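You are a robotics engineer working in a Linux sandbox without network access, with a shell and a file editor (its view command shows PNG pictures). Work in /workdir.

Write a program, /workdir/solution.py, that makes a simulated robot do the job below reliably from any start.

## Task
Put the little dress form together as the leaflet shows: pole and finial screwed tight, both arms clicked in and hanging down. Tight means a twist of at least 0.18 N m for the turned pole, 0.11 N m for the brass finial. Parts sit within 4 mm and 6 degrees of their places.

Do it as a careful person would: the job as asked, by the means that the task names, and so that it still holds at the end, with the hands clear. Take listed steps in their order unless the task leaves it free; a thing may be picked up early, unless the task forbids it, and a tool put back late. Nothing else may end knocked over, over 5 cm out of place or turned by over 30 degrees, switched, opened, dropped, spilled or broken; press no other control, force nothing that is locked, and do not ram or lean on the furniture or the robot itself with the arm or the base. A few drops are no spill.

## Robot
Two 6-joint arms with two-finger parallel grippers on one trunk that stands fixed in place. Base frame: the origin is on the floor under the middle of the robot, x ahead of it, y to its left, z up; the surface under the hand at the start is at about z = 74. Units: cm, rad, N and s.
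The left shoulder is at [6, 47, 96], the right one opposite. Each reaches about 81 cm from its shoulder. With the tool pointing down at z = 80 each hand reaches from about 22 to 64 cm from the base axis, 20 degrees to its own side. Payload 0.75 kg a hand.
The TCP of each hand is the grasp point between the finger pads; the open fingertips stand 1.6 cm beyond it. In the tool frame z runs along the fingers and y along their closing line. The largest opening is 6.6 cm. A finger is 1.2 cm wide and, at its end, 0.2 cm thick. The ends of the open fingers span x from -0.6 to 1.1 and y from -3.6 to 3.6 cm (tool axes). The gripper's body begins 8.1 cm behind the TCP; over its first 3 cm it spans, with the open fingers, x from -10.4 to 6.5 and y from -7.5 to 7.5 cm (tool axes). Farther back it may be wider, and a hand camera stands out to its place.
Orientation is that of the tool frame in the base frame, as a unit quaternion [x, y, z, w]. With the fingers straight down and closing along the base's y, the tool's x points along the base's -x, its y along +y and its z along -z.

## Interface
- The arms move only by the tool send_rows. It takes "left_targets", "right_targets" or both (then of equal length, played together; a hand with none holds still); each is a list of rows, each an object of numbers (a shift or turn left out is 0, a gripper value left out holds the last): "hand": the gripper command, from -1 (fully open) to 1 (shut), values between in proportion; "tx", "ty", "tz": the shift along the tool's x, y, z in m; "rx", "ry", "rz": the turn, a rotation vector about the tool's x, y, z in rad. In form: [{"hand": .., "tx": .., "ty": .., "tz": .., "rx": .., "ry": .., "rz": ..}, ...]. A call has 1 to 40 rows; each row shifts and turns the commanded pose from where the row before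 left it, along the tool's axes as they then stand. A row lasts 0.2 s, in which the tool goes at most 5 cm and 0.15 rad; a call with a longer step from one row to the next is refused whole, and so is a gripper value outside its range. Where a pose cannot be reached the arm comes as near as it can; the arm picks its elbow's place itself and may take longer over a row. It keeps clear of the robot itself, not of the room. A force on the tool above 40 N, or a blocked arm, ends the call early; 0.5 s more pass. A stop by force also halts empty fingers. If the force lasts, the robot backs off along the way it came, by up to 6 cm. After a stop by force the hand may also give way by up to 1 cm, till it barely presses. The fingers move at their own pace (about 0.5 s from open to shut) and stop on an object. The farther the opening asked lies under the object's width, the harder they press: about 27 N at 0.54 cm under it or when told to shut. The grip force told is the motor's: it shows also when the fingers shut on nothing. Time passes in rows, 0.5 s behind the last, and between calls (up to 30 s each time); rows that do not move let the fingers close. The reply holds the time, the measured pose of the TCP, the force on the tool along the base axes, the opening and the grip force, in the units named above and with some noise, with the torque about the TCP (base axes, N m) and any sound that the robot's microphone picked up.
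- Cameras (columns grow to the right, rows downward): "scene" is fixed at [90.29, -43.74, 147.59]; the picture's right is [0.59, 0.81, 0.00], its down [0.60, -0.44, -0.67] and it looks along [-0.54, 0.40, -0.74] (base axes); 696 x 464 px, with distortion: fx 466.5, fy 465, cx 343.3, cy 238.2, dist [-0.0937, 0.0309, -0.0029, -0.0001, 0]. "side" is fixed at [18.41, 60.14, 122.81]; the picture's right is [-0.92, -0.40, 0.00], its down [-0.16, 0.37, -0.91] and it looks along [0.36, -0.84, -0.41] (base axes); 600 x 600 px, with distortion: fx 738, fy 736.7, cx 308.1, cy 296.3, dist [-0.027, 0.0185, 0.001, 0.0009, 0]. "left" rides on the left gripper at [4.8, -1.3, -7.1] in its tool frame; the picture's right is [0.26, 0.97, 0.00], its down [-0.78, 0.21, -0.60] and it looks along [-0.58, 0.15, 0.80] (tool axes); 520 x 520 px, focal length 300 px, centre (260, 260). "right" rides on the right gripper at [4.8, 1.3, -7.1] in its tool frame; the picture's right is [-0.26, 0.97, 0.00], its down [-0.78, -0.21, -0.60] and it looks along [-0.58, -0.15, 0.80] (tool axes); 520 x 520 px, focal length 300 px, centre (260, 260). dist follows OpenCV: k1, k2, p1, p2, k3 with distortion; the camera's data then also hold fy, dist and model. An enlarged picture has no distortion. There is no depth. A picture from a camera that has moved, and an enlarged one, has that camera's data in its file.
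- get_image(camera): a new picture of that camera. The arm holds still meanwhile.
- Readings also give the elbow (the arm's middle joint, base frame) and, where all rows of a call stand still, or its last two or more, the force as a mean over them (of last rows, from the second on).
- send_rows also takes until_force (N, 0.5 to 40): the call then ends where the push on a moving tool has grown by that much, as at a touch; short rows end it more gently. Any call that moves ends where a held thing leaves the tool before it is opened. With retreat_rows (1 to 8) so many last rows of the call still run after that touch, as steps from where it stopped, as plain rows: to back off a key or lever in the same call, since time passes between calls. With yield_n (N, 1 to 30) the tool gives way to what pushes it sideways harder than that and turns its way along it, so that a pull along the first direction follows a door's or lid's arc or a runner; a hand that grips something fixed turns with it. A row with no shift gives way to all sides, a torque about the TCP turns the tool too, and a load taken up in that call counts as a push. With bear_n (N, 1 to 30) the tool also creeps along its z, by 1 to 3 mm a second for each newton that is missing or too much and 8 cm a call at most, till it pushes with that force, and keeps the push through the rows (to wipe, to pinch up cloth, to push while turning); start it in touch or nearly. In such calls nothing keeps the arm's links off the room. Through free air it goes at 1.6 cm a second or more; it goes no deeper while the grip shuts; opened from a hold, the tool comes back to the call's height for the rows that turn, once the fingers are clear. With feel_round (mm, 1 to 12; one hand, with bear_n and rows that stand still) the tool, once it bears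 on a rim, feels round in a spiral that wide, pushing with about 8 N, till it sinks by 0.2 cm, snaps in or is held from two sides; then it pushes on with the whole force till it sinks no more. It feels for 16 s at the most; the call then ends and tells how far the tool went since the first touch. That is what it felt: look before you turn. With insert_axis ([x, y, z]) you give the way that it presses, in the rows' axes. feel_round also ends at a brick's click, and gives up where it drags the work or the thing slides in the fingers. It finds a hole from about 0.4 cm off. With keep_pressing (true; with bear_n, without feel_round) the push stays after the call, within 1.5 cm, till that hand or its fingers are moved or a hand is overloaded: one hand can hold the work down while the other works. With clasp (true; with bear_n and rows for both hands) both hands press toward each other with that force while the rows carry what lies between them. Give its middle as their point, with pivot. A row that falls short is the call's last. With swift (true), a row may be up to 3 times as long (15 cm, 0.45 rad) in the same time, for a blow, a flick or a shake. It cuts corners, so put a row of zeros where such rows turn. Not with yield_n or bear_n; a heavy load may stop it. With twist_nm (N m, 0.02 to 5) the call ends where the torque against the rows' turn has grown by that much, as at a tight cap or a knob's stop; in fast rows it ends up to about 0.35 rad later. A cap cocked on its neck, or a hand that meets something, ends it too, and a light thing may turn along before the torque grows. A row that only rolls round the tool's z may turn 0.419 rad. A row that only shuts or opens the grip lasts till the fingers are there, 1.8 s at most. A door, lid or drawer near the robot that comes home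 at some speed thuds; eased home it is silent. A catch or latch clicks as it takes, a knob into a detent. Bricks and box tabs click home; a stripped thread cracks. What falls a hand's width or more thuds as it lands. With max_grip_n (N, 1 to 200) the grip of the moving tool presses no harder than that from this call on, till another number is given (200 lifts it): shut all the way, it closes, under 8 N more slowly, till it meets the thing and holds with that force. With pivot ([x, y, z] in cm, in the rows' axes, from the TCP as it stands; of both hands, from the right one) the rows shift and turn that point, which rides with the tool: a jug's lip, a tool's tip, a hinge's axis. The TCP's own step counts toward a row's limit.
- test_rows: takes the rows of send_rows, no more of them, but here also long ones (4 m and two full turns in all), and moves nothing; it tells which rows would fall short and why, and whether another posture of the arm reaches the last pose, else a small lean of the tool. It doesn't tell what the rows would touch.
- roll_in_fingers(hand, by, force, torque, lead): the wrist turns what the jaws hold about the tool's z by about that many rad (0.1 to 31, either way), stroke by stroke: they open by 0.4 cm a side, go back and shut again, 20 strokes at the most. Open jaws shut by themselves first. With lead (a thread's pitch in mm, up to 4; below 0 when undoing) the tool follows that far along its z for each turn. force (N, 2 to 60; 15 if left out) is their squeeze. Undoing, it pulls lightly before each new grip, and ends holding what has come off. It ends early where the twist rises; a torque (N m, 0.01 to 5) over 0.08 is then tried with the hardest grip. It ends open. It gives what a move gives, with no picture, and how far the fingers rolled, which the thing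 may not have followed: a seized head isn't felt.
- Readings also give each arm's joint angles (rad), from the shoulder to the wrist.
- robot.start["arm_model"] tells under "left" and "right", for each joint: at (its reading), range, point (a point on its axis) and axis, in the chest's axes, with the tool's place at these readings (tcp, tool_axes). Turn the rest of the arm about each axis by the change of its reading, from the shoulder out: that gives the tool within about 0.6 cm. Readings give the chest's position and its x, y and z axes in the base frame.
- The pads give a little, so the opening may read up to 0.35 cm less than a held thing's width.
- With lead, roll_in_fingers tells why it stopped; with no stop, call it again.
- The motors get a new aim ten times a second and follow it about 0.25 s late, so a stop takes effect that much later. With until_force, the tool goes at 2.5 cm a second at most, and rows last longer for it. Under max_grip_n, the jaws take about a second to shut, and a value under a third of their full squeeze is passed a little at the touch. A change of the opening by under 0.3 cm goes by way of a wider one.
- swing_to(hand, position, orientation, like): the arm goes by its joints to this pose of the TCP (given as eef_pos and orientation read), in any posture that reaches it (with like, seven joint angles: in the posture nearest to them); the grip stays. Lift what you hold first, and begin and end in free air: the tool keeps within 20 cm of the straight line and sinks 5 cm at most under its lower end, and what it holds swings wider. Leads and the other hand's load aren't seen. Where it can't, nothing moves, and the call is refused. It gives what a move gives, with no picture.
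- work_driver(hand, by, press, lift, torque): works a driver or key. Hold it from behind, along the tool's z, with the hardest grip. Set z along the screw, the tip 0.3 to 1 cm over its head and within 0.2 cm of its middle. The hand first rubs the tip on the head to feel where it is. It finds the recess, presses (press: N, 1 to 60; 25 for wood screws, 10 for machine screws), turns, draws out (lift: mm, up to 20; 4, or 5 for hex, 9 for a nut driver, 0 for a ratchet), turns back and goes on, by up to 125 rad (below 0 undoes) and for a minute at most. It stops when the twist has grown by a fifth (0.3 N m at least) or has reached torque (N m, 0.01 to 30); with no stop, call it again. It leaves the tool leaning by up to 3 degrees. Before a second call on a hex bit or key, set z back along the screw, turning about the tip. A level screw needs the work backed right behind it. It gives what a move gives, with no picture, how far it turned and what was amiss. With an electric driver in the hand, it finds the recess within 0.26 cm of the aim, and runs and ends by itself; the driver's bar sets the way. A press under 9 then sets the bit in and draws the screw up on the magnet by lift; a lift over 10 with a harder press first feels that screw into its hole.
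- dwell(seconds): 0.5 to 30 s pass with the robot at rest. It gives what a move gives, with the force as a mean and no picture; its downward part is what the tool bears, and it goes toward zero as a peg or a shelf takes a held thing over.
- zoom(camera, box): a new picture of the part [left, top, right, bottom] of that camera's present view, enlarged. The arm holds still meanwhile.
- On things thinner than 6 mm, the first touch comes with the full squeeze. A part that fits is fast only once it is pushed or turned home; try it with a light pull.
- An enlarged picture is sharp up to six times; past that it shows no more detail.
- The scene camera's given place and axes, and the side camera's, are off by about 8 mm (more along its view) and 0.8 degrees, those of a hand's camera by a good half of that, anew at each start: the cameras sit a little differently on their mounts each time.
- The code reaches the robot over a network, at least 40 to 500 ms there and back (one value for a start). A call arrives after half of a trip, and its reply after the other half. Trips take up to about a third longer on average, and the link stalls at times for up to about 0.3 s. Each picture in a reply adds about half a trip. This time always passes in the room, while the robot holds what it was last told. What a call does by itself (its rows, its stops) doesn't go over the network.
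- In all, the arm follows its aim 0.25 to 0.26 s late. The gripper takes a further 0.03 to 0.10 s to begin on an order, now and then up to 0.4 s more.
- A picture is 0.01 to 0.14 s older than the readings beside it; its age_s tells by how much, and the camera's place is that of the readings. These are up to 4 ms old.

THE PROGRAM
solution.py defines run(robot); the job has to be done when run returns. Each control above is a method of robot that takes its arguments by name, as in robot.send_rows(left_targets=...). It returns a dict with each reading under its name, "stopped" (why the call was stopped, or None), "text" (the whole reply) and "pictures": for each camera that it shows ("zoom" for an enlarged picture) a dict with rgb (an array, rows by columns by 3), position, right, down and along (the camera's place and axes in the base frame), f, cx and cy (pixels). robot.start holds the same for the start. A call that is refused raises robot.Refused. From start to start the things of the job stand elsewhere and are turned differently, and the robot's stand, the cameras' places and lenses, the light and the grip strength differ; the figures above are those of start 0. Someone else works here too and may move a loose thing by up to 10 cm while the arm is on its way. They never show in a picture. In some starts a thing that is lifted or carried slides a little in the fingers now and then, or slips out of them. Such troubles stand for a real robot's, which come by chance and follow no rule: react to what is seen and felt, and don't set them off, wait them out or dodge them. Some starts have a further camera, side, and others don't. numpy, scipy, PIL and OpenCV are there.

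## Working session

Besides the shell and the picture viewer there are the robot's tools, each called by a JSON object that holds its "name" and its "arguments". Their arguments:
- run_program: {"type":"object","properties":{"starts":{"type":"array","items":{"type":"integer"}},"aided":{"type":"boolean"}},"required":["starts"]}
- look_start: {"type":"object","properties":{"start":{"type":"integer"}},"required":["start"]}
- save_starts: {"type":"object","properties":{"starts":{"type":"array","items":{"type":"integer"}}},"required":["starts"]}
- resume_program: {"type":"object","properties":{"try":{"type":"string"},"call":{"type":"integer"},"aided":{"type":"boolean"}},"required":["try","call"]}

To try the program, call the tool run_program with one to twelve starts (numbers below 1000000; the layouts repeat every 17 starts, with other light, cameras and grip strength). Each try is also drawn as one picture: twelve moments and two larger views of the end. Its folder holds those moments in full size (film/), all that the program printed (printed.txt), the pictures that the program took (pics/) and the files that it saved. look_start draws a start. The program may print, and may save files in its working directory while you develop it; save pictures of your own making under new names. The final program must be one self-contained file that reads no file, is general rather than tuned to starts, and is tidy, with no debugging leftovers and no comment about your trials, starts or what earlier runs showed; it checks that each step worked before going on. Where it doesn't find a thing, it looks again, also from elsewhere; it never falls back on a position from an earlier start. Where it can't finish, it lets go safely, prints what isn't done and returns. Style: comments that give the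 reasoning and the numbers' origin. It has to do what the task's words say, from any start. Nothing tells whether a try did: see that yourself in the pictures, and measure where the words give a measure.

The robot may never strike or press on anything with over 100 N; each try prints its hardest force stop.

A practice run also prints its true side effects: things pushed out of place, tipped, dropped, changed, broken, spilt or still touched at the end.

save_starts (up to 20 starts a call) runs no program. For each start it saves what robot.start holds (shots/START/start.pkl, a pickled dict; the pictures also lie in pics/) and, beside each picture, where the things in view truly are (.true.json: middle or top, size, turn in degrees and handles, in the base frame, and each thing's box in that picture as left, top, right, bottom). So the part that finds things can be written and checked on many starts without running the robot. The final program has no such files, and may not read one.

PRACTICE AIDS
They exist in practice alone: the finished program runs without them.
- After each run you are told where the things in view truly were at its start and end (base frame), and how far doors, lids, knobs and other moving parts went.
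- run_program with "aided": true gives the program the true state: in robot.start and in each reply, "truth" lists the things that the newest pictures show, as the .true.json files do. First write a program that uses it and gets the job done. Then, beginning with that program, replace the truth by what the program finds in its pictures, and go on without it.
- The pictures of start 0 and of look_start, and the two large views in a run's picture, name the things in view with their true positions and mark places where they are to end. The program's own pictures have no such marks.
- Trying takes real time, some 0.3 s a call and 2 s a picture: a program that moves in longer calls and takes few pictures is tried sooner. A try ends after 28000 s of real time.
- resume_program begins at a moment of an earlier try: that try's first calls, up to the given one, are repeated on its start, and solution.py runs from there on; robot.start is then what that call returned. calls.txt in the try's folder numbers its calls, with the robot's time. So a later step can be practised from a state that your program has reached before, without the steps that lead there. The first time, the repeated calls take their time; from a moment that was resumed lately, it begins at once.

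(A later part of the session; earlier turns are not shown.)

```bash
cd /workdir; cat src/80_skills.py
```

```text
# ---------------------------------------------------------------------------------------------
# Handling: picking parts up and putting them down
# ---------------------------------------------------------------------------------------------
# Where each part is held: height on its axis, width there, and how far beyond the TCP.
HOLDS = {"iron foot": (3.2, 0.58, 0.8), "pin dish": (0.85, 5.57, 1.0), "turned pole": (4.2, 2.55, 1.1),
         "brass collar": (0.75, 3.0, 1.0), "linen torso": (19.3, 2.7, 1.0), "neck cap": (0.7, 3.06, 1.0),
         "brass finial": (1.9, 2.4, 0.5), "padded arm": (-3.0, 1.75, 0.9)}
# To be shifted only, a padded arm is held at its balance point, or lower if that is out of reach.
ARM_HOLDS = [(-6, 1.6, 0.9), (-9, 1.4, 0.9), (-12, 1.25, 0.9)]
# Pinched from straight above it would be held on two edges, and soon tip to either side. A hand
# that leans settles which: the sides at 30 degrees. Leaning more, the lower finger meets the table.
ARM_LEAN = 0.35
# A torso that has fallen is held at its waist, which just goes between the open fingers.
WAIST = (8.2, 6.1, 1.1)
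YAWS = np.arange(24) * 15 * DEG


class Grasp:
    """The tool's pose in a part's frame, the part's width there, and the opening to come with."""

    def __init__(self, local, width, cost, play=2.2):
        self.local, self.width, self.cost = local, width, cost
        self.gap = min(width + play, OPEN)


Move = namedtuple("Move", "cost hand grasp goal taking leaving")
# seat: the part's final pose in the base's frame; out: the way off it, in the same frame;
# entry: how far out the tip meets the mouth; mouth: where they meet, in the base's frame;
# loose: how far out a threaded part comes to rest before it is turned.
Mate = namedtuple("Mate", "base seat out entry mouth loose")
PEG = 0.98


def stacked(base, seat, top, loose=0.0):
    """The seat and the stud's top are heights on the base."""
    return Mate(base, frame(UP * seat), UP, top - seat, UP * top, loose)


def awkwardness(q):
    """The wrist is least exact when nearly straight, and a rolled forearm settles slowly."""
    return 0.3 * abs(q[3]) + 0.08 * abs(q[5]) + 3 * max(0.45 - abs(q[4]), 0) + 0.3 * (q[4] < 0) + max(0.7 - q[2], 0)


class Handler:
    def __init__(self, robot):
        robot = Link(robot)
        self.robot, self.belief = robot, Belief()
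        self.hands = self.left, self.right = [Hand(robot, self.belief, side) for side in SHOULDER]
        shapes = [("iron foot", FOOT, True), ("pin dish", DISH), ("turned pole", POLE), ("brass collar", COLLAR),
                  ("linen torso", TORSO, True), ("neck cap", CAP), ("brass finial", FINIAL),
                  ("padded arm", ARM), ("padded arm", ARM)]
        self.parts = [Part(self.belief, *shape) for shape in shapes]
        self.foot, self.dish, self.pole, self.collar, self.torso, self.cap, self.finial, *self.arms = self.parts
        self.mates = {self.dish: stacked(self.foot, 2.2, 4), self.pole: stacked(self.foot, 2.6, 4, 0.4),
                      self.collar: stacked(self.pole, 6.5, 12.6), self.torso: stacked(self.pole, 7.88, 12.6),
                      self.cap: stacked(self.torso, 20, 21.9), self.finial: stacked(self.torso, 21, 21.9, 0.46)}
        self.room = Room(self.hands, self.parts)
        self.sight = Sight(robot, self.belief, self.room)

    def socket(self, side):
        mouth = SOCKET * [side, 1, 1]
        return Mate(self.torso, frame(mouth, about(2, np.pi * (side > 0))), np.array([side, 0, 0.0]), PEG, mouth, 0.0)

    def stack(self):
        return [part for part in self.parts if part.rides_on(self.foot)]

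    def grasps(self, part, pitches=range(-180, 180, 10), hold=None):
        """Ways to hold a part across its axis, the fingers pitched against it by so many degrees.
        What lies is pinched from above, or with the hand leaning to a side."""
        upward, azimuths = (part.pose @ part.solids[0].pose)[2, :3], YAWS
        leans, play = ((ARM_LEAN, -ARM_LEAN), 1.1) if part in self.arms else ((0, 0.3, -0.3), 2.2)
        if abs(upward[2]) < 0.7:
            if part is self.torso:
                hold, pitches, leans = WAIST, [p for p in pitches if 50 <= abs(p) <= 120], (*leans, 0.55, -0.55)
            azimuths = heading(upward) + np.add.outer([0, np.pi], leans).ravel()
        height, width, beyond = hold or HOLDS[part.name]
        ground = TABLE_Z + (self.mates[self.dish].seat[2, 3] if part is self.foot else 0)
        grasps = []
        for pitch, azimuth in itertools.product(pitches, azimuths):
            R = tool_axes(azimuth, pitch * DEG)
            tool = part.pose @ part.solids[0].pose @ frame(UP * height - R[:, 2] * beyond, R)
            if tool[2, 2] < 0.05:
                # The fingertips stay off the ground, the lower one of a leaning hand only just.
                aslant = abs(tool[2, 1]) * (width + play) / 2
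                too_low = ground + max(0.22, 0.05 + aslant) - carry(tool, FINGERS[1].corners)[:, 2].min()
                local = inverse(part.pose) @ shifted(tool, UP * max(too_low, 0))
                if min(block.distance(carry(inverse(local), part.points)).min() for block in PALM) > 0.2:
                    lean = angle_between(tool[:3, 2], -UP)
                    cost = 0.3 * lean if part is self.torso else 1.2 * lean + 1.5 * aslant
                    if part in self.arms:
                        cost = 1.2 * abs(abs(pitch) - 90) * DEG + 0.2 * max(-6 - height, 0)
                    grasps.append(Grasp(local, width, cost, play))
        return grasps

    @staticmethod
    def stand_off(pose, part, tool):
        """How far the tool backs along its fingers till they are well clear of the part."""
        local = carry(inverse(tool) @ pose, part.points)
        return np.clip(TIP + 2.5 - local[np.abs(local[:, 0]) < 2, 2].min(initial=0), 5, 12)

    def rate(self, hand, tools, gap, load, but):
        """(cost, postures) for running through tool poses; None if out of reach or blocked."""
        for q in sorted(hand.postures(tools[0]), key=awkwardness):
            postures = [q]
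            try:
                for tool in tools[1:]:
                    postures.append(hand.posture(tool, postures[-1], 0.05))
            except Trouble:
                continue
            # The fingertips may come close to the table; nothing else should come close to anything.
            clear = self.room.clearance(hand, postures, gap, load, [*but, self.room.other(hand)], TABLE_Z - 1.5, 2).min()
            palm = carry(tools[0], np.vstack([block.corners for block in PALM]))[:, 2].min() - TABLE_Z
            clear = min(clear, palm - 0.5)
            if clear > 0.4:
                return awkwardness(q) + 0.8 * max(1.6 - clear, 0) ** 2, postures
        return None

    def run_up(self, hand, part, tool):
        """Far out, the shoulder cannot lift the iron foot. This is the shortest free way to draw
        it nearer over the table first, or None."""
        if part is not self.foot:
            return np.zeros(3)
        outline = carry(part.pose, part.points[part.points[:, 2] < 0.5])
        for length, swing in itertools.product((0, 2, 4, 6, 9, 12), (0, 0.4, -0.4, 0.8, -0.8)):
            draw = length * level(heading(hand.shoulder - tool[:3, 3]) + swing)
            if any(strain(q) < hand.strength for q in hand.postures(shifted(tool, draw))) and \
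                    (length == 0 or self.room.space(outline + np.linspace(draw, 0 * draw, 4, False)[:, None], [part]).min() > 0.8):
                return draw
        return None

    def rate_arrival(self, hand, part, local, gap, goal, approach, fine, but):
        """The rating of a part's arrival at goal from `approach` cm off, with the tool at `local` in
        the part's frame. It comes from above, but a padded arm goes into its shoulder peg first.
        Such `fine` work is unsteady with a stretched elbow, and needs some way left in every joint."""
        tool, off = goal @ local, -goal[:3, 0] if fine and part in self.arms else UP
        rated = self.rate(hand, [tool, tool @ frame((0, 0, -4)), shifted(tool, off * approach)], gap, [], [part, *but])
        if rated is None:
            return None
        cost, postures = rated
        spare = np.minimum(postures - JOINT_LOW, JOINT_HIGH - postures).min()
        cost += fine * (5 * max(1.1 - postures[-1][2], 0) + 4 * max(0.35 - spare, 0))
        return cost + 1.5 * (part is self.foot) * max(strain(postures[0]) - hand.strength - 2, 0), postures

    def deliveries(self, hand, goals, approach, fine=False, but=()):
        """Moves of the held part to the goals, as it now lies in the fingers; the cheapest first."""
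        part, moves = hand.held, []
        for cost, goal in goals:
            rated = self.rate_arrival(hand, part, inverse(part.local), min(hand.gap + 2.2, OPEN), goal, approach, fine, but)
            if rated:
                cost += rated[0] + 3 * part.tipped_between(hand, hand.joints, rated[1][-1])
                moves.append(Move(cost + 0.02 * np.abs(rated[1][-1] - hand.joints).sum(), hand, None, goal, None, rated[1]))
        if not moves:
            raise NoWay(f"the {hand.side} arm cannot set the {part.name} down as it holds it")
        return sorted(moves, key=lambda move: move.cost)

    def bring(self, hand, moves):
        """Go to where the first of the moves begins for which there is a way, and return that move.
        Moves that are much like one without a way are left out."""
        for _ in range(4):
            try:
                self.go(hand, moves[0].leaving)
                return moves[0]
            except NoWay:
                moves = [move for move in moves if np.abs(move.leaving[-1] - moves[0].leaving[-1]).max() > 0.3]
            if not moves:
                break
        raise NoWay(f"no free way for the {hand.side} arm")

    def choose(self, part, grasps, goals, approach, hands, fine=False, but=()):
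        """The cheapest way to take the part to one of the goals, (cost, pose) pairs."""
        quick, exact, options = {}, {}, []

        def at_least(hand, tool):
            key = hand.side, (tool.round(2) + 0).tobytes()
            if key not in quick:
                quick[key] = min(map(awkwardness, hand.postures(tool)), default=np.inf)
            return quick[key], key

        for hand, grasp in itertools.product(hands, grasps):
            taking, take_key = at_least(hand, part.pose @ grasp.local)
            for cost, goal in goals if taking < np.inf else ():
                leaving, leave_key = at_least(hand, goal @ grasp.local)
                if leaving < np.inf:
                    options.append((grasp.cost + cost + taking + leaving, cost, hand, grasp, goal, take_key, leave_key))
        best = None
        for bound, cost, hand, grasp, goal, take_key, leave_key in sorted(options, key=lambda option: option[0]):
            if best is not None and bound >= best.cost:
                break
            if take_key not in exact:
                tool = part.pose @ grasp.local
                back, draw = self.stand_off(part.pose, part, tool), self.run_up(hand, part, tool)
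                rated = draw is not None and self.rate(
                    hand, [tool, shifted(tool, draw + UP * 3), tool @ frame((0, 0, -back / 2)), tool @ frame((0, 0, -back))],
                    grasp.gap, [], [part])
                exact[take_key] = rated and (rated[0] + 0.2 * np.linalg.norm(draw), rated[1])
            if exact[take_key] and leave_key not in exact:
                exact[leave_key] = self.rate_arrival(hand, part, grasp.local, grasp.gap, goal, approach, fine, but)
            if exact[take_key] and exact[leave_key]:
                (taking_cost, taking), (leaving_cost, leaving) = exact[take_key], exact[leave_key]
                cost += grasp.cost + taking_cost + leaving_cost
                if (best is None or cost < best.cost) and not part.tipped_between(hand, taking[1], leaving[-1]):
                    best = Move(cost, hand, grasp, goal, taking, leaving)
        return best

    def park(self, hand):
        """Folded up in front of its own shoulder, the arm is out of the other's way."""
        posture = np.array([-0.3 * np.sign(hand.shoulder[1]), -0.45, 1.9, 0, 1.35, 0])
        if np.abs(posture - hand.joints).max() > 0.1:
            hand.travel(self.tight_way(hand, posture))

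    def go(self, hand, postures, gap=None):
        """Go to the last of the postures. The other arm gives way if it is near any of them."""
        other = self.room.other(hand)
        with_other, without = (self.room.clearance(hand, postures, OPEN, [], [*self.parts, *but], 0).min()
                               for but in ([], [other]))
        if not other.shut and with_other < min(without, 4):
            self.park(other)
        try:
            way = self.room.plan(hand, postures[-1], gap)
        except NoWay:
            if not other.shut:
                self.park(other)
            way = self.tight_way(hand, postures[-1], gap)
        hand.travel(way, gap)

    def tight_way(self, hand, posture, gap=None):
        """A way with the usual margin, or else with half of it."""
        try:
            return self.room.plan(hand, posture, gap)
        except NoWay:
            return self.room.plan(hand, posture, gap, 1.2)

    def close_on(self, hand, part, grasp, postures):
        """Approach, look again, and close the fingers."""
        self.go(hand, postures, OPEN)
        if part.parent is None:
            part.loosen_spin(0.04 if part in self.arms else 0.2)
        for back in (1.8, 0):
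            seen = self.sight.look(hand.camera, part)[0]
            if back and part.parent is None and self.sight.lies_otherwise(part):
                raise Trouble(f"the {part.name} lies another way round")
            if back and not seen:
                raise Trouble(f"the {part.name} is not where it was")
            tool = part.pose @ grasp.local
            if np.linalg.norm(twist_between(tool, hand.linkage.tool(postures[0]))[3:]) > 15 * DEG:
                raise Trouble(f"the {part.name} has turned")
            if back:
                hand.settle(tool @ frame((0, 0, -self.stand_off(part.pose, part, tool))), 0.3, 1)
                hand.grip(grasp.gap)
                hand.glide(tool @ frame((0, 0, -back)))
        for back in (1.2, 0.6, 0.25, 0, 0, 0):
            left = hand.feed(tool @ frame((0, 0, -back)), gain=0.7)
            if not back and np.linalg.norm(left) < 0.15:
                break
        hand.grip(0)
        if not -0.5 < hand.gap - grasp.width < 0.3:
            raise Trouble(f"the fingers closed to {hand.gap:.1f} cm on the {part.name}")

    def take(self, part, move):
        """Pick the part up. It then rides on the hand."""
        hand, grasp = move.hand, move.grasp
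        self.close_on(hand, part, grasp, move.taking)
        hand.taken_from = part.pose
        self.attach(hand, part, grasp)
        start, end = hand.linkage.tool(np.array(move.taking[:2]))[:, :3, 3]
        lifted = shifted(hand.pose, end - start)
        if np.linalg.norm(end[:2] - start[:2]) > 1:
            hand.glide(shifted(lifted, -UP * 2.2), 0.5)
        hand.glide(lifted)
        hand.settle(lifted, 0.6, 2)
        if hand.pose[2, 3] < lifted[2, 3] - 1.5:
            hand.strength = min(hand.strength, strain(hand.joints)) - 0.5
            raise Trouble(f"the {hand.side} arm does not get the {part.name} up")
        # The pads are 1.3 cm wide at their ends; what has slid by half of that may soon fall.
        held_at = carry(grasp.local, (0, 0, 1))
        before = carry(part.local, held_at)
        self.sight.look(hand.camera, part)
        if np.linalg.norm(carry(part.local, held_at) - before) > 0.6:
            self.stand(hand, frame(np.r_[part.pose[:2, 3], hand.taken_from[2, 3]], hand.taken_from[:3, :3]))
            raise Trouble(f"the {part.name} has slid in the fingers")

    def attach(self, hand, part, grasp):
        """The jaws centre the part between them and set it parallel to their faces."""
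        doubt = self.sight.doubt(part, hand.linkage)
        in_tool = inverse(hand.pose) @ part.pose
        axis = (in_tool @ part.solids[0].pose)[:3, 2]
        in_tool[:3, :3] = turn_between(axis, unit(axis * [1, 0, 1])) @ in_tool[:3, :3]
        in_tool[1, 3] -= carry(in_tool, grasp.local[:3, 3] + grasp.local[:3, 2])[1]
        part.put(hand.linkage, hand.pose @ in_tool, [doubt + 0.08, 0.08, doubt + 0.08, 0.02, 0.03, 0.02])
        part.lay_against(hand.pose[:3, 1])
        part.loosen_spin(0.08 if part in self.arms else 0.25)  # closing fingers can roll it
        hand.held, hand.holding_gap = part, hand.gap

    def tool_for(self, hand, pose):
        """Where the tool has to be for the part that it holds to be at pose."""
        return pose @ inverse(hand.held.local)

    def let_go(self, hand, parent, pose, sd, opening=1.2):
        """Open the fingers a little and back off along them."""
        part = hand.held
        hand.grip(hand.gap + opening)
        part.put(parent, pose, sd)
        hand.held = hand.way_out = hand.taken_from = None
        self.back_off(hand, part)

    def release(self, hand, part):
        hand.grip(hand.gap + 1.6)
        self.back_off(hand, part)

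    def back_off(self, hand, part):
        back = self.stand_off(part.pose, part, hand.pose)
        for share in (1, 0.7, 0.4):
            try:
                path = hand.line(hand.pose @ frame((0, 0, -back * share)), 1.5)
            except Trouble:
                continue
            return hand.follow(path)

    def put_down(self, hand, places):
        """Set the held part down on the best of the places, (cost, pose) pairs."""
        part = hand.held
        if part in self.arms:
            # Let go a little before its side lies flat, it does not come down on the lower finger.
            lean = np.arctan(part.local[2, 0] / part.local[2, 1])
            places = [(cost + 5 * (0.42 - most), part.spun(pose, lean - np.clip(lean, -most, most)))
                      for cost, pose in places for most in (0.42, ARM_LEAN)]
        move = self.bring(hand, self.deliveries(hand, places, OFF_TABLE))
        self.sight.look(hand.camera, part)
        for height in (2, 1.4, 0.9):
            hand.feed(self.tool_for(hand, shifted(move.goal, UP * height)), gain=0.7)
        self.stand(hand, move.goal)

    def stand(self, hand, pose):
        """Lower the held part till the table takes it, and let go."""
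        part = hand.held
        hand.push(self.tool_for(hand, shifted(pose, UP * -2)), 8 if part is self.foot else 3.5)
        standing = frame(np.r_[part.pose[:2, 3], pose[2, 3]], pose[:3, :3])
        hand.relax()
        rolls = part in self.arms
        self.let_go(hand, None, standing, [0.3 + 0.3 * rolls] * 2 + [0.01, 0.001, 0.001, 0.06], 1.1 if rolls else 2.2)
        part.upset |= rolls
        part.lay_against(UP)
        part.loosen_spin(0.5 if rolls else 0.15)
        self.sight.look(hand.camera, part)
        part.lay_against(UP)
```

```bash
cd /workdir; cat src/70_sight.py; cat dev/mock.py
```

```text
# ---------------------------------------------------------------------------------------------
# Sight: aiming a camera, and feeding what it shows to the belief
# ---------------------------------------------------------------------------------------------
FOUND_PRIOR = np.diag([0.25, 0.25, 0.1, 0.015, 0.015, 0.1]) ** 2  # of a guess from a search
PROPPED_PRIOR = np.diag([0.5, 0.5, 0.5, 0.15, 0.15, 0.15]) ** 2  # half the steps between such guesses


class Sight:
    def __init__(self, robot, belief, room):
        self.robot, self.belief, self.room, self.newest = robot, belief, room, None
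        self.fixed = [Camera(belief, None, camera_pose(picture), [0.8] * 3 + [0.012] * 3, name, robot)
                      for name, picture in robot.start["pictures"].items() if name not in SHOULDER]

    def snap(self, camera, points=None, border=0.0):
        """A new picture, enlarged to the points and `border` cm round them if they are given."""
        lens, name, box_ = camera.preview(), camera.name, None
        if points is not None:
            pixel = np.clip(lens.project(points), 0, lens.size)
            border = border * lens.focal / np.linalg.norm(np.mean(points, 0) - lens.eye)
            # Enlarged pictures keep the camera's proportions, and are sharp up to six times.
            part = max(((np.ptp(pixel, axis=0) + 2 * border) / lens.size).max(), 1 / 6)
            if part < 0.85:
                half = lens.size * part / 2
                middle = np.clip((pixel.min(0) + pixel.max(0)) / 2, half, lens.size - half)
                box_ = [int(round(v)) for v in np.r_[middle - half, middle + half]]
        if box_ is None:
            picture = self.robot.get_image(camera=name)["pictures"][name]
        else:
            picture = self.robot.zoom(camera=name, box=box_)["pictures"]["zoom"]
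        for hand in self.room.hands:
            if hand.camera is camera:
                hand.locate(camera_pose(picture) @ inverse(hand.mount), hand.joints, 0.01)
        view = self.newest = View(picture)
        view.camera, view.pose = camera, camera.pose
        view.joints = None if camera.parent is None else camera.parent.joints
        return view

    def relative(self, part, node):
        """How the part's pose, seen from a camera or another node, depends on the state."""
        point = part.pose[:3, 3]
        return part.sensitivity(point) - node.sensitivity(point)

    def doubt(self, part, node, point=None):
        """The largest standard deviation of where a point of the part is, seen from node."""
        point = part.centre if point is None else point
        spread = self.belief.spread(part.sensitivity(point) - node.sensitivity(point))
        return np.sqrt(np.linalg.eigvalsh(spread[:3, :3])[-1])

    def fit(self, view, part):
        return Fit(view, part.solids, part.pose, self.belief.spread(self.relative(part, view.camera)),
                   self.room.screens(view.camera, [part]))

    def best_spin(self, view, part):
        """A fit finds a stuffed part's turn about its length only from within 0.1 rad or so.
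        Where that is less certain, this tries one after the other for the most edges matched."""
        prior = self.belief.spread(self.relative(part, view.camera))
        spin = np.r_[0, 0, 0, (part.pose @ part.solids[0].pose)[:3, 2]]
        sd = np.sqrt(spin @ prior @ spin)
        if not part.stuffed or sd < 0.12:
            return 0.0
        prior = prior - np.outer(prior @ spin, prior @ spin) / (sd ** 2 + 0.08 ** 2)
        screens, steps = self.room.screens(view.camera, [part]), min(int(2.8 * sd / 0.2), 15)

        def merit(angle):
            pose = part.spun(part.pose, angle)
            if angle and carry(pose, part.points)[:, 2].min() < TABLE_Z - 0.4:
                return -np.inf
            fit = Fit(view, part.solids, pose, prior, screens)
            return fit.count * (fit.support - 0.55) - 1.5 * (angle / sd) ** 2

        return max(np.arange(-steps, steps + 1) * 0.2, key=merit)

    def take_in(self, view, part, fit):
        """A whole fit may be off by 0.2 mm and 4 mrad, and its size tells the distance to 0.4 %."""
        along = np.r_[(part.pose[:3, 3] - view.eye) * 0.004, 0, 0, 0]
        slop = np.diag([0.02] * 3 + [0.004] * 3) ** 2 + np.outer(along, along)
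        fade = np.linalg.inv(np.eye(6) + fit.information @ slop)
        self.belief.update(self.relative(part, view.camera), fade @ fit.information, fade @ fit.evidence)
        view.pose = view.camera.pose

    def measure(self, view, part):
        """True if the part shows where it is believed to be, False if not, None if it is hidden."""
        middle = view.project(part.centre)
        reach = part.size * view.focal / np.linalg.norm(part.centre - view.eye)
        if (middle < -reach).any() or (middle > view.size + reach).any() or \
                (part.centre - view.eye) @ view.pose[:3, 2] < 2:
            return None
        view.pose, before = view.camera.pose, part.local
        part.local = part.spun(before, self.best_spin(view, part))
        fit = self.fit(view, part)
        verdict, doubt = bool(fit.support >= 0.62 and fit.surprise <= 35), self.doubt(part, view.camera)
        # A scrap of it tells nothing, unless it matches well where it was sure to be.
        if fit.count < (20 if fit.share > 0.25 else 60):
            verdict = (verdict and fit.count >= 25 and fit.support >= 0.7 and doubt < 0.3) or None
        # Where the search was wide, a partial match may well be something else.
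        if verdict and doubt > 0.3 * part.girth and (fit.share < 0.7 or fit.support < 0.75):
            verdict = None
        if verdict:
            self.take_in(view, part, fit)
        else:
            part.local = before
        return verdict

    def measure_all(self, view, first=()):
        """Fit every known part. Large, hard and well-known ones go first and steady the others.
        If most of those then fail, the first match was a false one and is taken back."""
        parts = sorted((p for p in self.room.parts if p.known),
                       key=lambda p: self.doubt(p, view.camera) / p.girth * (1 + 2 * p.stuffed) - 0.02 * (p in first))
        saved, loose = self.belief.save(), {p: self.doubt(p, view.camera) > 0.4 for p in parts}
        for _ in range(3):
            seen = {part: self.measure(view, part) for part in parts}
            shown = [part for part in parts if seen[part]]
            if not shown or not loose[shown[0]] or list(seen.values()).count(False) <= len(shown):
                return seen | {p: self.measure(view, p) for p in first if shown and p.known and seen[p] is None}
            self.belief.restore(saved)
            parts.append(parts.pop(parts.index(shown[0])))
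        return dict.fromkeys(parts)

    def look(self, camera, *parts, points=None):
        """Take a picture of these parts, or of these points on them, and tell which showed.
        Those that are not quite in their places are sought round about."""
        if points is None:
            points = np.vstack([p.corners for p in parts])
        view = self.snap(camera, points, 0.6 + 2.5 * max(self.doubt(p, camera) for p in parts))
        before, roots = self.belief.save(), [p.root for p in parts]
        seen = self.measure_all(view, parts)
        astray = [p for p in seen if seen[p] is False and p.root in roots]
        if astray:
            after = self.belief.save()
            self.belief.restore(before)
            for part in astray:
                if not any(p is not part and p.rides_on(part) for p in astray):
                    part.unsettle()
            again = self.measure_all(view, parts)
            if sum(map(bool, again.values())) > sum(map(bool, seen.values())):
                seen = again
            else:
                self.belief.restore(after)
        return [seen.get(part) for part in parts]

    def scan(self, camera, points=None):
        """Take a wide view, measure the known parts in it and make it ready for searching."""
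        view = self.snap(camera, points, 2)
        seen = self.measure_all(view)
        search = Search(view, self.room.screens(camera, self.room.parts))
        search.seen = seen
        return search

    def judge(self, part, pose, searches):
        """(weight of evidence, mean edge support, mean colour match, fitted pose) over the views."""
        rows, riders = [], [p for p in self.room.parts if p is not part and p.rides_on(part)]
        screens = self.room.part_screens([part, *riders]) + [(pose @ inverse(part.pose) @ p.pose, p.solids) for p in riders]
        for search in searches:
            hiding = search.robot_screens() + screens
            if search.view.shows(carry(pose, part.hull.corners), hiding).mean() > 0.3:
                fit = Fit(search.view, part.solids, pose, FOUND_PRIOR, hiding)
                if fit.share > 0.4 and fit.count >= 15:
                    rows.append([fit.share, fit.edges.px_per_cm, fit.support, search.colour_match(part.solids, fit.pose, hiding),
                                 *fit.twist * [1, 1, 0, 0, 0, 1]])
        if not rows:
            return 0, 0, 0, pose
        rows = np.array(rows)
        support, tint, *twist = np.average(rows[:, 2:], 0, rows[:, 0] * np.minimum(rows[:, 1], 16))
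        return rows[:, 0].sum(), support, tint, nudged(pose, np.array(twist))

    def fits_in(self, part, pose):
        """It does not lie within another part, though one that has fallen may be propped on it."""
        depths = (p.hull.distance(carry(inverse(p.pose) @ pose, part.points))
                  for p in self.room.parts if p.known and not p.rides_on(part))
        return all(np.quantile(depth, 0.2 * part.upset) > -0.3 for depth in depths)

    def suggestions(self, part, search, ways, masked):
        """(merit, pose) pairs for the ways of lying that one view bears out, where no masked part shows."""
        taken = [p.corners for p in masked if p.known and not p.rides_on(part)]
        for guess in itertools.chain(*(search.guesses(part.solids, rests, taken) for rests in ways)):
            _, support, tint, pose = self.judge(part, guess, [search])
            if support > 0.55 and tint > 0.3 and self.fits_in(part, pose):
                yield support, pose

    def accept(self, part, poses, searches, evidence, propped=False):
        """Place the part by the best of the poses if that holds up in all views."""
        for _, support, tint, pose in self.rank(part, poses, searches, evidence):
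            if support >= (0.62 if part.stuffed and not propped else 0.76) and support + 0.6 * tint >= 1.0:
                part.place(pose, propped)
                return True
        return False

    def find(self, part, searches, evidence=1.6, sweep=True):
        """Search the views for a loose part that lies on the table."""
        candidates = [(1, part.pose)] if part.known else []
        for search in searches:
            search.refresh()
        for search in searches[:6 * sweep]:
            candidates += self.suggestions(part, search, [part.rests(), *(part.falls() if part.upset else ())], self.room.parts)
        return self.accept(part, distinct(candidates, 5), searches, evidence)

    def find_propped(self, part, searches):
        """Search the newest view for a part that has come to rest on another. That leaves its
        distance open, so each guess is also tried nearer to the camera, and fitted freely to all views."""
        eye, poses = searches[0].view.eye, []
        alike = [p for p in self.room.parts if p.stuffed or p.solids[0].colour == part.solids[0].colour]
        for guess in distinct(list(self.suggestions(part, searches[0], part.leanings(), alike)), 3):
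            ray = eye - carry(guess, part.middle)
            poses += [self.refined(part, shifted(guess, ray * lift / ray[2]), searches) for lift in (0, 1.2, 2.4)]
        return self.accept(part, [pose for pose in poses if self.fits_in(part, pose)], searches, 2.4, True)

    def refined(self, part, pose, searches):
        """The pose after fits to one view after the other. The views disagree by as much as FOUND_PRIOR."""
        prior, screens = PROPPED_PRIOR, self.room.part_screens([part])
        for search in searches * 2:
            fit = Fit(search.view, part.solids, pose, prior + FOUND_PRIOR / 4, search.robot_screens() + screens)
            if fit.share > 0.4 and fit.count >= 15 and fit.support > 0.6:
                information = fit.information @ np.linalg.inv(np.eye(6) + FOUND_PRIOR / 4 @ fit.information)
                prior = np.linalg.inv(np.linalg.inv(prior) + information)
                pose = nudged(pose, prior @ information @ fit.twist)
        return pose

    def rank(self, part, poses, searches, evidence):
        """The best verdict on these poses and their twins, as a list of one or none. Twins are
        made anew from each round's best fits, so that all start from the same outline. A part is
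        less likely to lie the wrong way up."""
        for keep in (3, 2, 1):
            twins = distinct([(-i, twin) for i, pose in enumerate(poses) for twin in part.twins(pose)], 30, 0.3)
            verdicts = [v for v in (self.judge(part, pose, searches) for pose in twins) if v[0] >= evidence]
            verdicts = sorted(verdicts, key=lambda v: 0.06 * part.wrong_way_up(v[3]) - v[1] - 0.6 * v[2])[:keep]
            poses = [v[3] for v in verdicts]
        return verdicts

    def lies_otherwise(self, part):
        """Whether the newest picture clearly shows a loose part as a twin of how it is believed to
        lie. If so, the belief is put right."""
        if len(part.twins(part.pose)) == 1 or part.heavy:
            return False
        searches = [Search(self.newest, self.room.screens(self.newest.camera, self.room.parts))]
        _, believed_support, believed_tint, _ = self.judge(part, part.pose, searches)
        for _, support, tint, pose in self.rank(part, [part.pose], searches, 0.4):
            if support > 0.76 and support + 0.6 * tint > believed_support + 0.6 * believed_tint + 0.1 and \
                    np.linalg.norm(twist_between(part.pose, pose)[3:]) > 0.5:
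                part.place(pose)
                return True
        return False

    def viewpoints(self, hand, target, distances, rolls=(0,)):
        """(posture, direction from target to camera, distance) that put target a little above
        the picture's middle, where the fingers are not."""
        mount = hand.camera.local
        ray = mount[:3, :3] @ unit([0, -0.22, 1])
        across = unit(np.array([0, 1, 0]) - ray * ray[1])
        in_tool = np.c_[np.cross(across, ray), across, ray]
        outward = heading(target - hand.shoulder)
        for azimuth, elevation, distance, roll in itertools.product(
                outward + np.arange(-120, 121, 20) * DEG, np.arange(12, 90, 12) * DEG, distances, rolls):
            axes = tool_axes(azimuth, np.pi / 2 - elevation, roll)
            R = axes @ in_tool.T
            for q in hand.postures(frame(target - distance * axes[:, 2] - R @ mount[:3, 3], R)):
                yield q, -axes[:, 2], distance

    def aim(self, hand, points, distance, dislike, rolls=(0,), but=(), part=None):
        """Move to the least disliked viewpoint that shows most of the points. It is disliked the
        more, the less it shows of the edges of `part`."""
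        points = np.atleast_2d(points)
        viewpoints = self.viewpoints(hand, points.mean(0), distance * np.array([1, 1.3, 1.7]), rolls)
        queue = sorted((dislike(direction) + 0.8 * np.log(far / distance) + 0.06 * np.abs(q - hand.joints).sum()
                        + 0.15 * abs(q[3]) + 0.3 * (q[4] < 0), False, tuple(q)) for q, direction, far in viewpoints)
        screens, ways_tried = self.room.screens(hand.camera, [hand, *but]), 0
        while queue and ways_tried < 4:
            cost, checked, q = heapq.heappop(queue)
            if checked:
                try:
                    way = self.room.plan(hand, np.array(q), OPEN)
                except NoWay:
                    ways_tried += 1
                    continue
                hand.travel(way, OPEN)
                return True
            view = hand.camera.preview(hand.linkage.tool(np.array(q)) @ hand.camera.local)
            if view.shows(points, screens).mean() >= 0.7 and \
                    self.room.clearance(hand, q, OPEN, floor=self.room.floor - 0.5, enough=3.5)[0] >= 3:
                if part is not None:
                    hiding = self.room.screens(hand.camera, [hand, part])
                    cost += 6 * max(0.5 - Edges(view, part.solids, part.pose, hiding, 2).share, 0)
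                heapq.heappush(queue, (cost, True, q))
        return False


def from_about(azimuth, elevation):
    """A dislike for viewpoints: their angle from this direction, as seen from the target."""
    wish = level(azimuth) * np.cos(elevation) + UP * np.sin(elevation)
    return lambda direction: 1.5 * angle_between(direction, wish)
"""Kinematic mock: perfect rows, looks by geometry alone. python3 dev/mock.py START..."""
exec(open('/workdir/dev/t_col.py').read().split("if __name__")[0])
import traceback
VERB=int(__import__('os').environ.get('V',0))
class Mock:
    class Refused(Exception): pass
    def __init__(s,start):
        s.start=start;s.t=0;s.calls=0;s.pics=0
        s.q={k:np.delete(start[k+'_joint angles'],2)*MIRROR[k] for k in SHOULDER}
        for k in SHOULDER:
            P=frame(start[k+'_eef_pos'],Rotation.from_quat(start[k+'_orientation']).as_matrix())
            s.q[k]=min(solve_arm(SHOULDER[k],P),key=lambda q:np.abs(q-s.q[k]).sum())
        s.cmd={k:chain(SHOULDER[k],s.q[k])[0] for k in SHOULDER};s.gap={k:6.6 for k in SHOULDER};s.gf={k:0 for k in SHOULDER};s.strokes=0;s.mz=0
    def reply(s,stopped=None):
        r=dict(stopped=stopped,t=s.t,text='');s.calls+=1;s.t+=.3
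        for k in SHOULDER:
            P=chain(SHOULDER[k],s.q[k])[0]
            r|={k+'_eef_pos':P[:3,3],k+'_orientation':Rotation.from_matrix(P[:3,:3]).as_quat(),k+'_finger_gap':s.gap[k],k+'_grasp_force':s.gf[k],k+'_wrist_force':[0,0,0],k+'_moment':[0,0,s.mz],k+'_joint angles':np.insert(s.q[k]*MIRROR[k],2,0)}
        return r
    def dwell(s,seconds): s.t+=seconds;return s.reply()
    def swing_to(s,hand,position,orientation,like):
        s.q[hand]=np.delete(like,2)*MIRROR[hand];s.cmd[hand]=chain(SHOULDER[hand],s.q[hand])[0];s.t+=1.5;return s.reply()
    def send_rows(s,left_targets=None,right_targets=None,twist_nm=None,**o):
        for k,rows in(('left',left_targets),('right',right_targets)):
            for row in rows or ():
                sh=np.array([row.get(a,0) for a in('tx','ty','tz')])*100;tu=np.array([row.get(a,0) for a in('rx','ry','rz')],float)
                if np.linalg.norm(sh)>5 or np.linalg.norm(tu)>(.419 if not tu[:2].any() and not sh.any() else .15): raise s.Refused('long row %s %s'%(sh,tu))
                s.cmd[k]=s.cmd[k]@frame(sh,turn(tu));qs=solve_arm(SHOULDER[k],s.cmd[k])
                if not qs: raise Exception('unreachable row')
                q=min(qs,key=lambda q:np.abs(q-s.q[k]).sum())
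                if np.abs(q-s.q[k]).max()>.6: print('JUMP',k,s.q[k],q)
                # dead band
                d=q-s.q[k];s.q[k]=s.q[k]+np.sign(d)*np.maximum(np.abs(d)-Hand.BAND/2,0)
                if 'hand' in row:
                    s.gap[k]=(1-row['hand'])/2*6.6;s.gf[k]=0
                    if row['hand']==1:
                        P=chain(SHOULDER[k],s.q[k])[0]
                        p=min(s.job.parts,key=lambda p:min(np.linalg.norm(carry(p.pose@p.solids[0].pose,UP*h[0])-carry(P,UP*.9)) for h in [HOLDS[p.name]]+ARM_HOLDS*(p.solids is ARM)))
                        s.gap[k]=HOLDS[p.name][1]-.1 if p.solids is not ARM else min([HOLDS[p.name]]+ARM_HOLDS,key=lambda h:np.linalg.norm(carry(p.pose@p.solids[0].pose,UP*h[0])-carry(P,UP*.9)))[1]-.15;s.gf[k]=27
        s.t+=.5+.2*len(left_targets or right_targets)
        if twist_nm:
            s.strokes+=1
            if s.strokes%2==0: s.mz=.4;return s.reply('twist')
        if any('hand' in r for r in left_targets or right_targets): s.mz=0
        return s.reply()
def look(s,camera,*parts,points=None):
    s.robot.robot.t+=.6;s.robot.robot.pics+=1
    v=camera.preview();out=[]
    for p in parts:
        e=Edges(v,p.solids,p.pose,s.room.screens(camera,[p]),2);n=len(e.points)
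        out.append(True if n>=(20 if e.share>.25 else 60) else None)
        if VERB>1 or not out[-1] and VERB: print('      look',camera.name,p.name,n,'%.2f'%e.share,sys._getframe(1).f_code.co_name)
    return out
Sight.look=look;Sight.lies_otherwise=lambda s,p:False
_push=Hand.push
def push(s,goal,force,step=.3,gain=0):
    f=sys._getframe(1);L=f.f_locals;job=L['self']
    if f.f_code.co_name=='stand': goal=job.tool_for(s,L['pose'])
    elif f.f_code.co_name=='mount': goal=job.offer(s,L['mate'],L['mate'].loose)
    return _push(s,goal,force,step,gain)
Hand.push=push
Hanger.press=lambda s,*a:s.robot.sounds.append('snap')
_cs=Job.check_screwed
def cs(s,part): part.local=frame(s.mates[part].seat[:3,3],part.local[:3,:3]);return _cs(s,part)
Job.check_screwed=cs
def survey(job):
    T=job.robot.robot.T
    for t in T:
        c=[p for p in job.parts if p.name==t['name'] and not p.known]
        if c: c[0].put(None,true_pose(t),[.05]*3+[.001]*3);c[0].known=True
    assert all(p.known for p in job.parts),[p.name for p in job.parts if not p.known]
    R=job.room;x,y=R.cells[:,:2].T;far=max(p.corners[:,0].max() for p in job.parts)+3;near=min(31,min(p.corners[:,0].min() for p in job.parts)-2)
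    bare=(x>near)&(x<far)&(y>-36)&(y<36);cl=np.zeros(len(x),bool)
    for t in T:
        if t['name'] not in SH and t['centre'][2]<90 and max(t['size'][:2])<20: cl|=np.hypot(x-t['centre'][0],y-t['centre'][1])<max(t['size'][:2])/2+.7
    R.bare=R.as_image(bare&~cl)>0;th=R.as_image(cl&bare)>0;th[1::2]=th[:,1::2]=False
    R.clutter=np.vstack([R.cells[th.ravel()]+UP*z for z in(1.5,4.4)]);R.reaches=np.array([(far,p.centre[1]) for p in job.parts])
    for h in job.hands: job.park(h)
Job.survey=survey
Job.look_round=Job.glance=lambda s:None
def loud(cls,name,fmt):
    f=getattr(cls,name)
    def g(s,*a,**k):
        t=time.process_time();r=f(s,*a,**k);print('   ',name,fmt(s,r,*a),'cpu %.1f'%(time.process_time()-t));return r
    setattr(cls,name,g)
def mv(m): return 'None' if m is None else '%s cost %.1f pitch %.0f -> %s'%(m.hand.side,m.cost,angle_between(-m.grasp.local[:3,2],UP)/DEG,m.goal[:3,3].round(0))
loud(Carrier,'plan_work',lambda s,r:(s.worker.side,s.place,[p.name for p in r]))
loud(Carrier,'shift',lambda s,r,p,m:(p.name,mv(m)))
loud(Carrier,'arrange',lambda s,r,p,*a:(p.name,mv(r)))
_plan=Room.plan
def plan(s,hand,goal,*a):
    t=time.process_time()
    try: w=_plan(s,hand,goal,*a)
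    except Trouble: print('  NOWAY %.1f'%(time.process_time()-t),[f.name for f in traceback.extract_stack()][-5:-1]);raise
    T=hand.linkage.tool(np.vstack([np.linspace(a,b,9) for a,b in zip([hand.joints]+w,w)]))[:,:3,3]
    L=np.linalg.norm(np.diff(T,axis=0),axis=1).sum()
    if time.process_time()-t>2 or T[:,0].min()<17 or T[:,2].max()>130 or L>np.linalg.norm(T[0]-T[-1])+70: print('  ODD %.1f len %.0f'%(time.process_time()-t,L),T[::9].round(0).tolist(),T[-1].round(0),[f.name for f in traceback.extract_stack()][-5:-1])
    return w
Room.plan=plan
if __name__=='__main__':
  for st in sys.argv[1:]:
    r=Mock(pickle.load(open(f'/workdir/shots/{st}/start.pkl','rb')));r.T=truths(st)
    if len([t for t in r.T if t['name'] in SH])<9: r.T=truths(int(st)+17)
    job=r.job=Job(r);t0=time.process_time();print('START',st)
    for name,step in job.steps():
        try: step()
        except Trouble as e:
            print('  TROUBLE',name,e,[f.name for f in traceback.extract_tb(e.__traceback__)][2:]);break
        if VERB: print('  done',name,'t %.0f'%r.t,'cpu %.0f'%(time.process_time()-t0))
    print('  end t %.0f calls %d pics %d cpu %.0f'%(r.t,r.calls,r.pics,time.process_time()-t0))
```

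```bash
cd /workdir; export OMP_NUM_THREADS=1 OPENBLAS_NUM_THREADS=1; (V=1 python3 dev/mock.py 9 > /tmp/a9.txt 2>&1 & V=1 python3 dev/mock.py 16 > /tmp/a16.txt 2>&1; wait); cat /tmp/a9.txt /tmp/a16.txt; diff /tmp/src_ctx8/80_skills.py src/80_skills.py
```

```text
START 9
  done finding the parts t 9 cpu 0
    plan_work ('left', array([38., 16., 74.]), ['neck cap']) cpu 0.0
    shift ('neck cap', 'left cost 0.6 pitch 0 -> [42. 27. 74.]') cpu 0.2
    arrange ('padded arm', 'right cost 1.0 pitch 89 -> [ 42.  14. 100.]') cpu 0.0
    shift ('padded arm', 'right cost 1.2 pitch 111 -> [ 39. -26.  75.]') cpu 0.7
    arrange ('padded arm', 'right cost 0.8 pitch 89 -> [ 35.  12. 100.]') cpu 2.4
    arrange ('iron foot', 'left cost 1.0 pitch 10 -> [38. 16. 74.]') cpu 2.0
    shift ('iron foot', 'left cost 1.0 pitch 10 -> [38. 16. 74.]') cpu 0.3
  done 1, the iron foot t 130 cpu 10
    arrange ('pin dish', 'left cost 0.3 pitch 0 -> [38. 16. 76.]') cpu 0.6
  done 2, the pin dish t 184 cpu 11
    arrange ('turned pole', 'left cost 1.2 pitch 40 -> [38. 16. 77.]') cpu 0.2
  TROUBLE 3, the pole, screwed tight no camera gets a view of the iron foot ['put_on', 'mount']
  end t 219 calls 99 pics 29 cpu 13
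START 16
  done finding the parts t 9 cpu 0
    plan_work ('left', array([35., 14., 74.]), ['brass finial']) cpu 0.0
    shift ('brass finial', 'left cost 0.6 pitch 0 -> [42. 27. 74.]') cpu 0.2
    shift ('padded arm', 'right cost 1.0 pitch 91 -> [ 57. -28.  75.]') cpu 0.3
    arrange ('padded arm', 'right cost 0.9 pitch 89 -> [ 32.  10. 100.]') cpu 2.9
    arrange ('padded arm', 'right cost 1.9 pitch 89 -> [ 36.   9. 100.]') cpu 0.0
    arrange ('iron foot', 'left cost 1.9 pitch 20 -> [35. 14. 74.]') cpu 2.7
    shift ('iron foot', 'left cost 1.9 pitch 20 -> [35. 14. 74.]') cpu 0.3
  done 1, the iron foot t 121 cpu 10
    arrange ('pin dish', 'left cost 0.9 pitch 20 -> [35. 14. 76.]') cpu 0.5
      look right pin dish 53 0.22 look_at_mate
      look right pin dish 53 0.22 look_at_mate
      look right pin dish 53 0.22 look_at_mate
      look right pin dish 53 0.22 look_at_mate
      look right pin dish 54 0.22 look_at_mate
      look right pin dish 54 0.22 look_at_mate
      look right pin dish 55 0.22 look_at_mate
      look right pin dish 55 0.22 look_at_mate
      look right pin dish 55 0.23 look_at_mate
      look right pin dish 55 0.23 look_at_mate
      look right pin dish 55 0.22 look_at_mate
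      look right pin dish 55 0.22 look_at_mate
  TROUBLE 2, the pin dish the pin dish does not go onto the iron foot ['put_on', 'mount', 'insert']
  end t 255 calls 132 pics 44 cpu 12
144,145c144,145
<     def deliver(self, hand, goals, approach, fine=False, but=()):
<         """The cheapest move of the held part to one of the goals, as it now lies in the fingers."""
---
>     def deliveries(self, hand, goals, approach, fine=False, but=()):
>         """Moves of the held part to the goals, as it now lies in the fingers; the cheapest first."""
150c150,151
<                 moves.append(Move(cost + rated[0], hand, None, goal, None, rated[1]))
---
>                 cost += rated[0] + 3 * part.tipped_between(hand, hand.joints, rated[1][-1])
>                 moves.append(Move(cost + 0.02 * np.abs(rated[1][-1] - hand.joints).sum(), hand, None, goal, None, rated[1]))
152,153c153,167
<             raise Trouble(f"the {hand.side} arm cannot set the {part.name} down as it holds it")
<         return min(moves, key=lambda move: move.cost)
---
>             raise NoWay(f"the {hand.side} arm cannot set the {part.name} down as it holds it")
>         return sorted(moves, key=lambda move: move.cost)
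> 
>     def bring(self, hand, moves):
>         """Go to where the first of the moves begins for which there is a way, and return that move.
>         Moves that are much like one without a way are left out."""
>         for _ in range(4):
>             try:
>                 self.go(hand, moves[0].leaving)
>                 return moves[0]
>             except NoWay:
>                 moves = [move for move in moves if np.abs(move.leaving[-1] - moves[0].leaving[-1]).max() > 0.3]
>             if not moves:
>                 break
>         raise NoWay(f"no free way for the {hand.side} arm")
187,190c201,202
<                 if best is None or cost < best.cost:
<                     way = hand.linkage.tool(np.linspace(taking[1], leaving[-1], 7))
<                     if not part.tipped(way, way[[0, -1]]):
<                         best = Move(cost, hand, grasp, goal, taking, leaving)
---
>                 if (best is None or cost < best.cost) and not part.tipped_between(hand, taking[1], leaving[-1]):
>                     best = Move(cost, hand, grasp, goal, taking, leaving)
208c220
<         except Trouble:
---
>         except NoWay:
218c230
<         except Trouble:
---
>         except NoWay:
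315,316c327
<         move = self.deliver(hand, places, OFF_TABLE)
<         self.go(hand, move.leaving)
---
>         move = self.bring(hand, self.deliveries(hand, places, OFF_TABLE))
```

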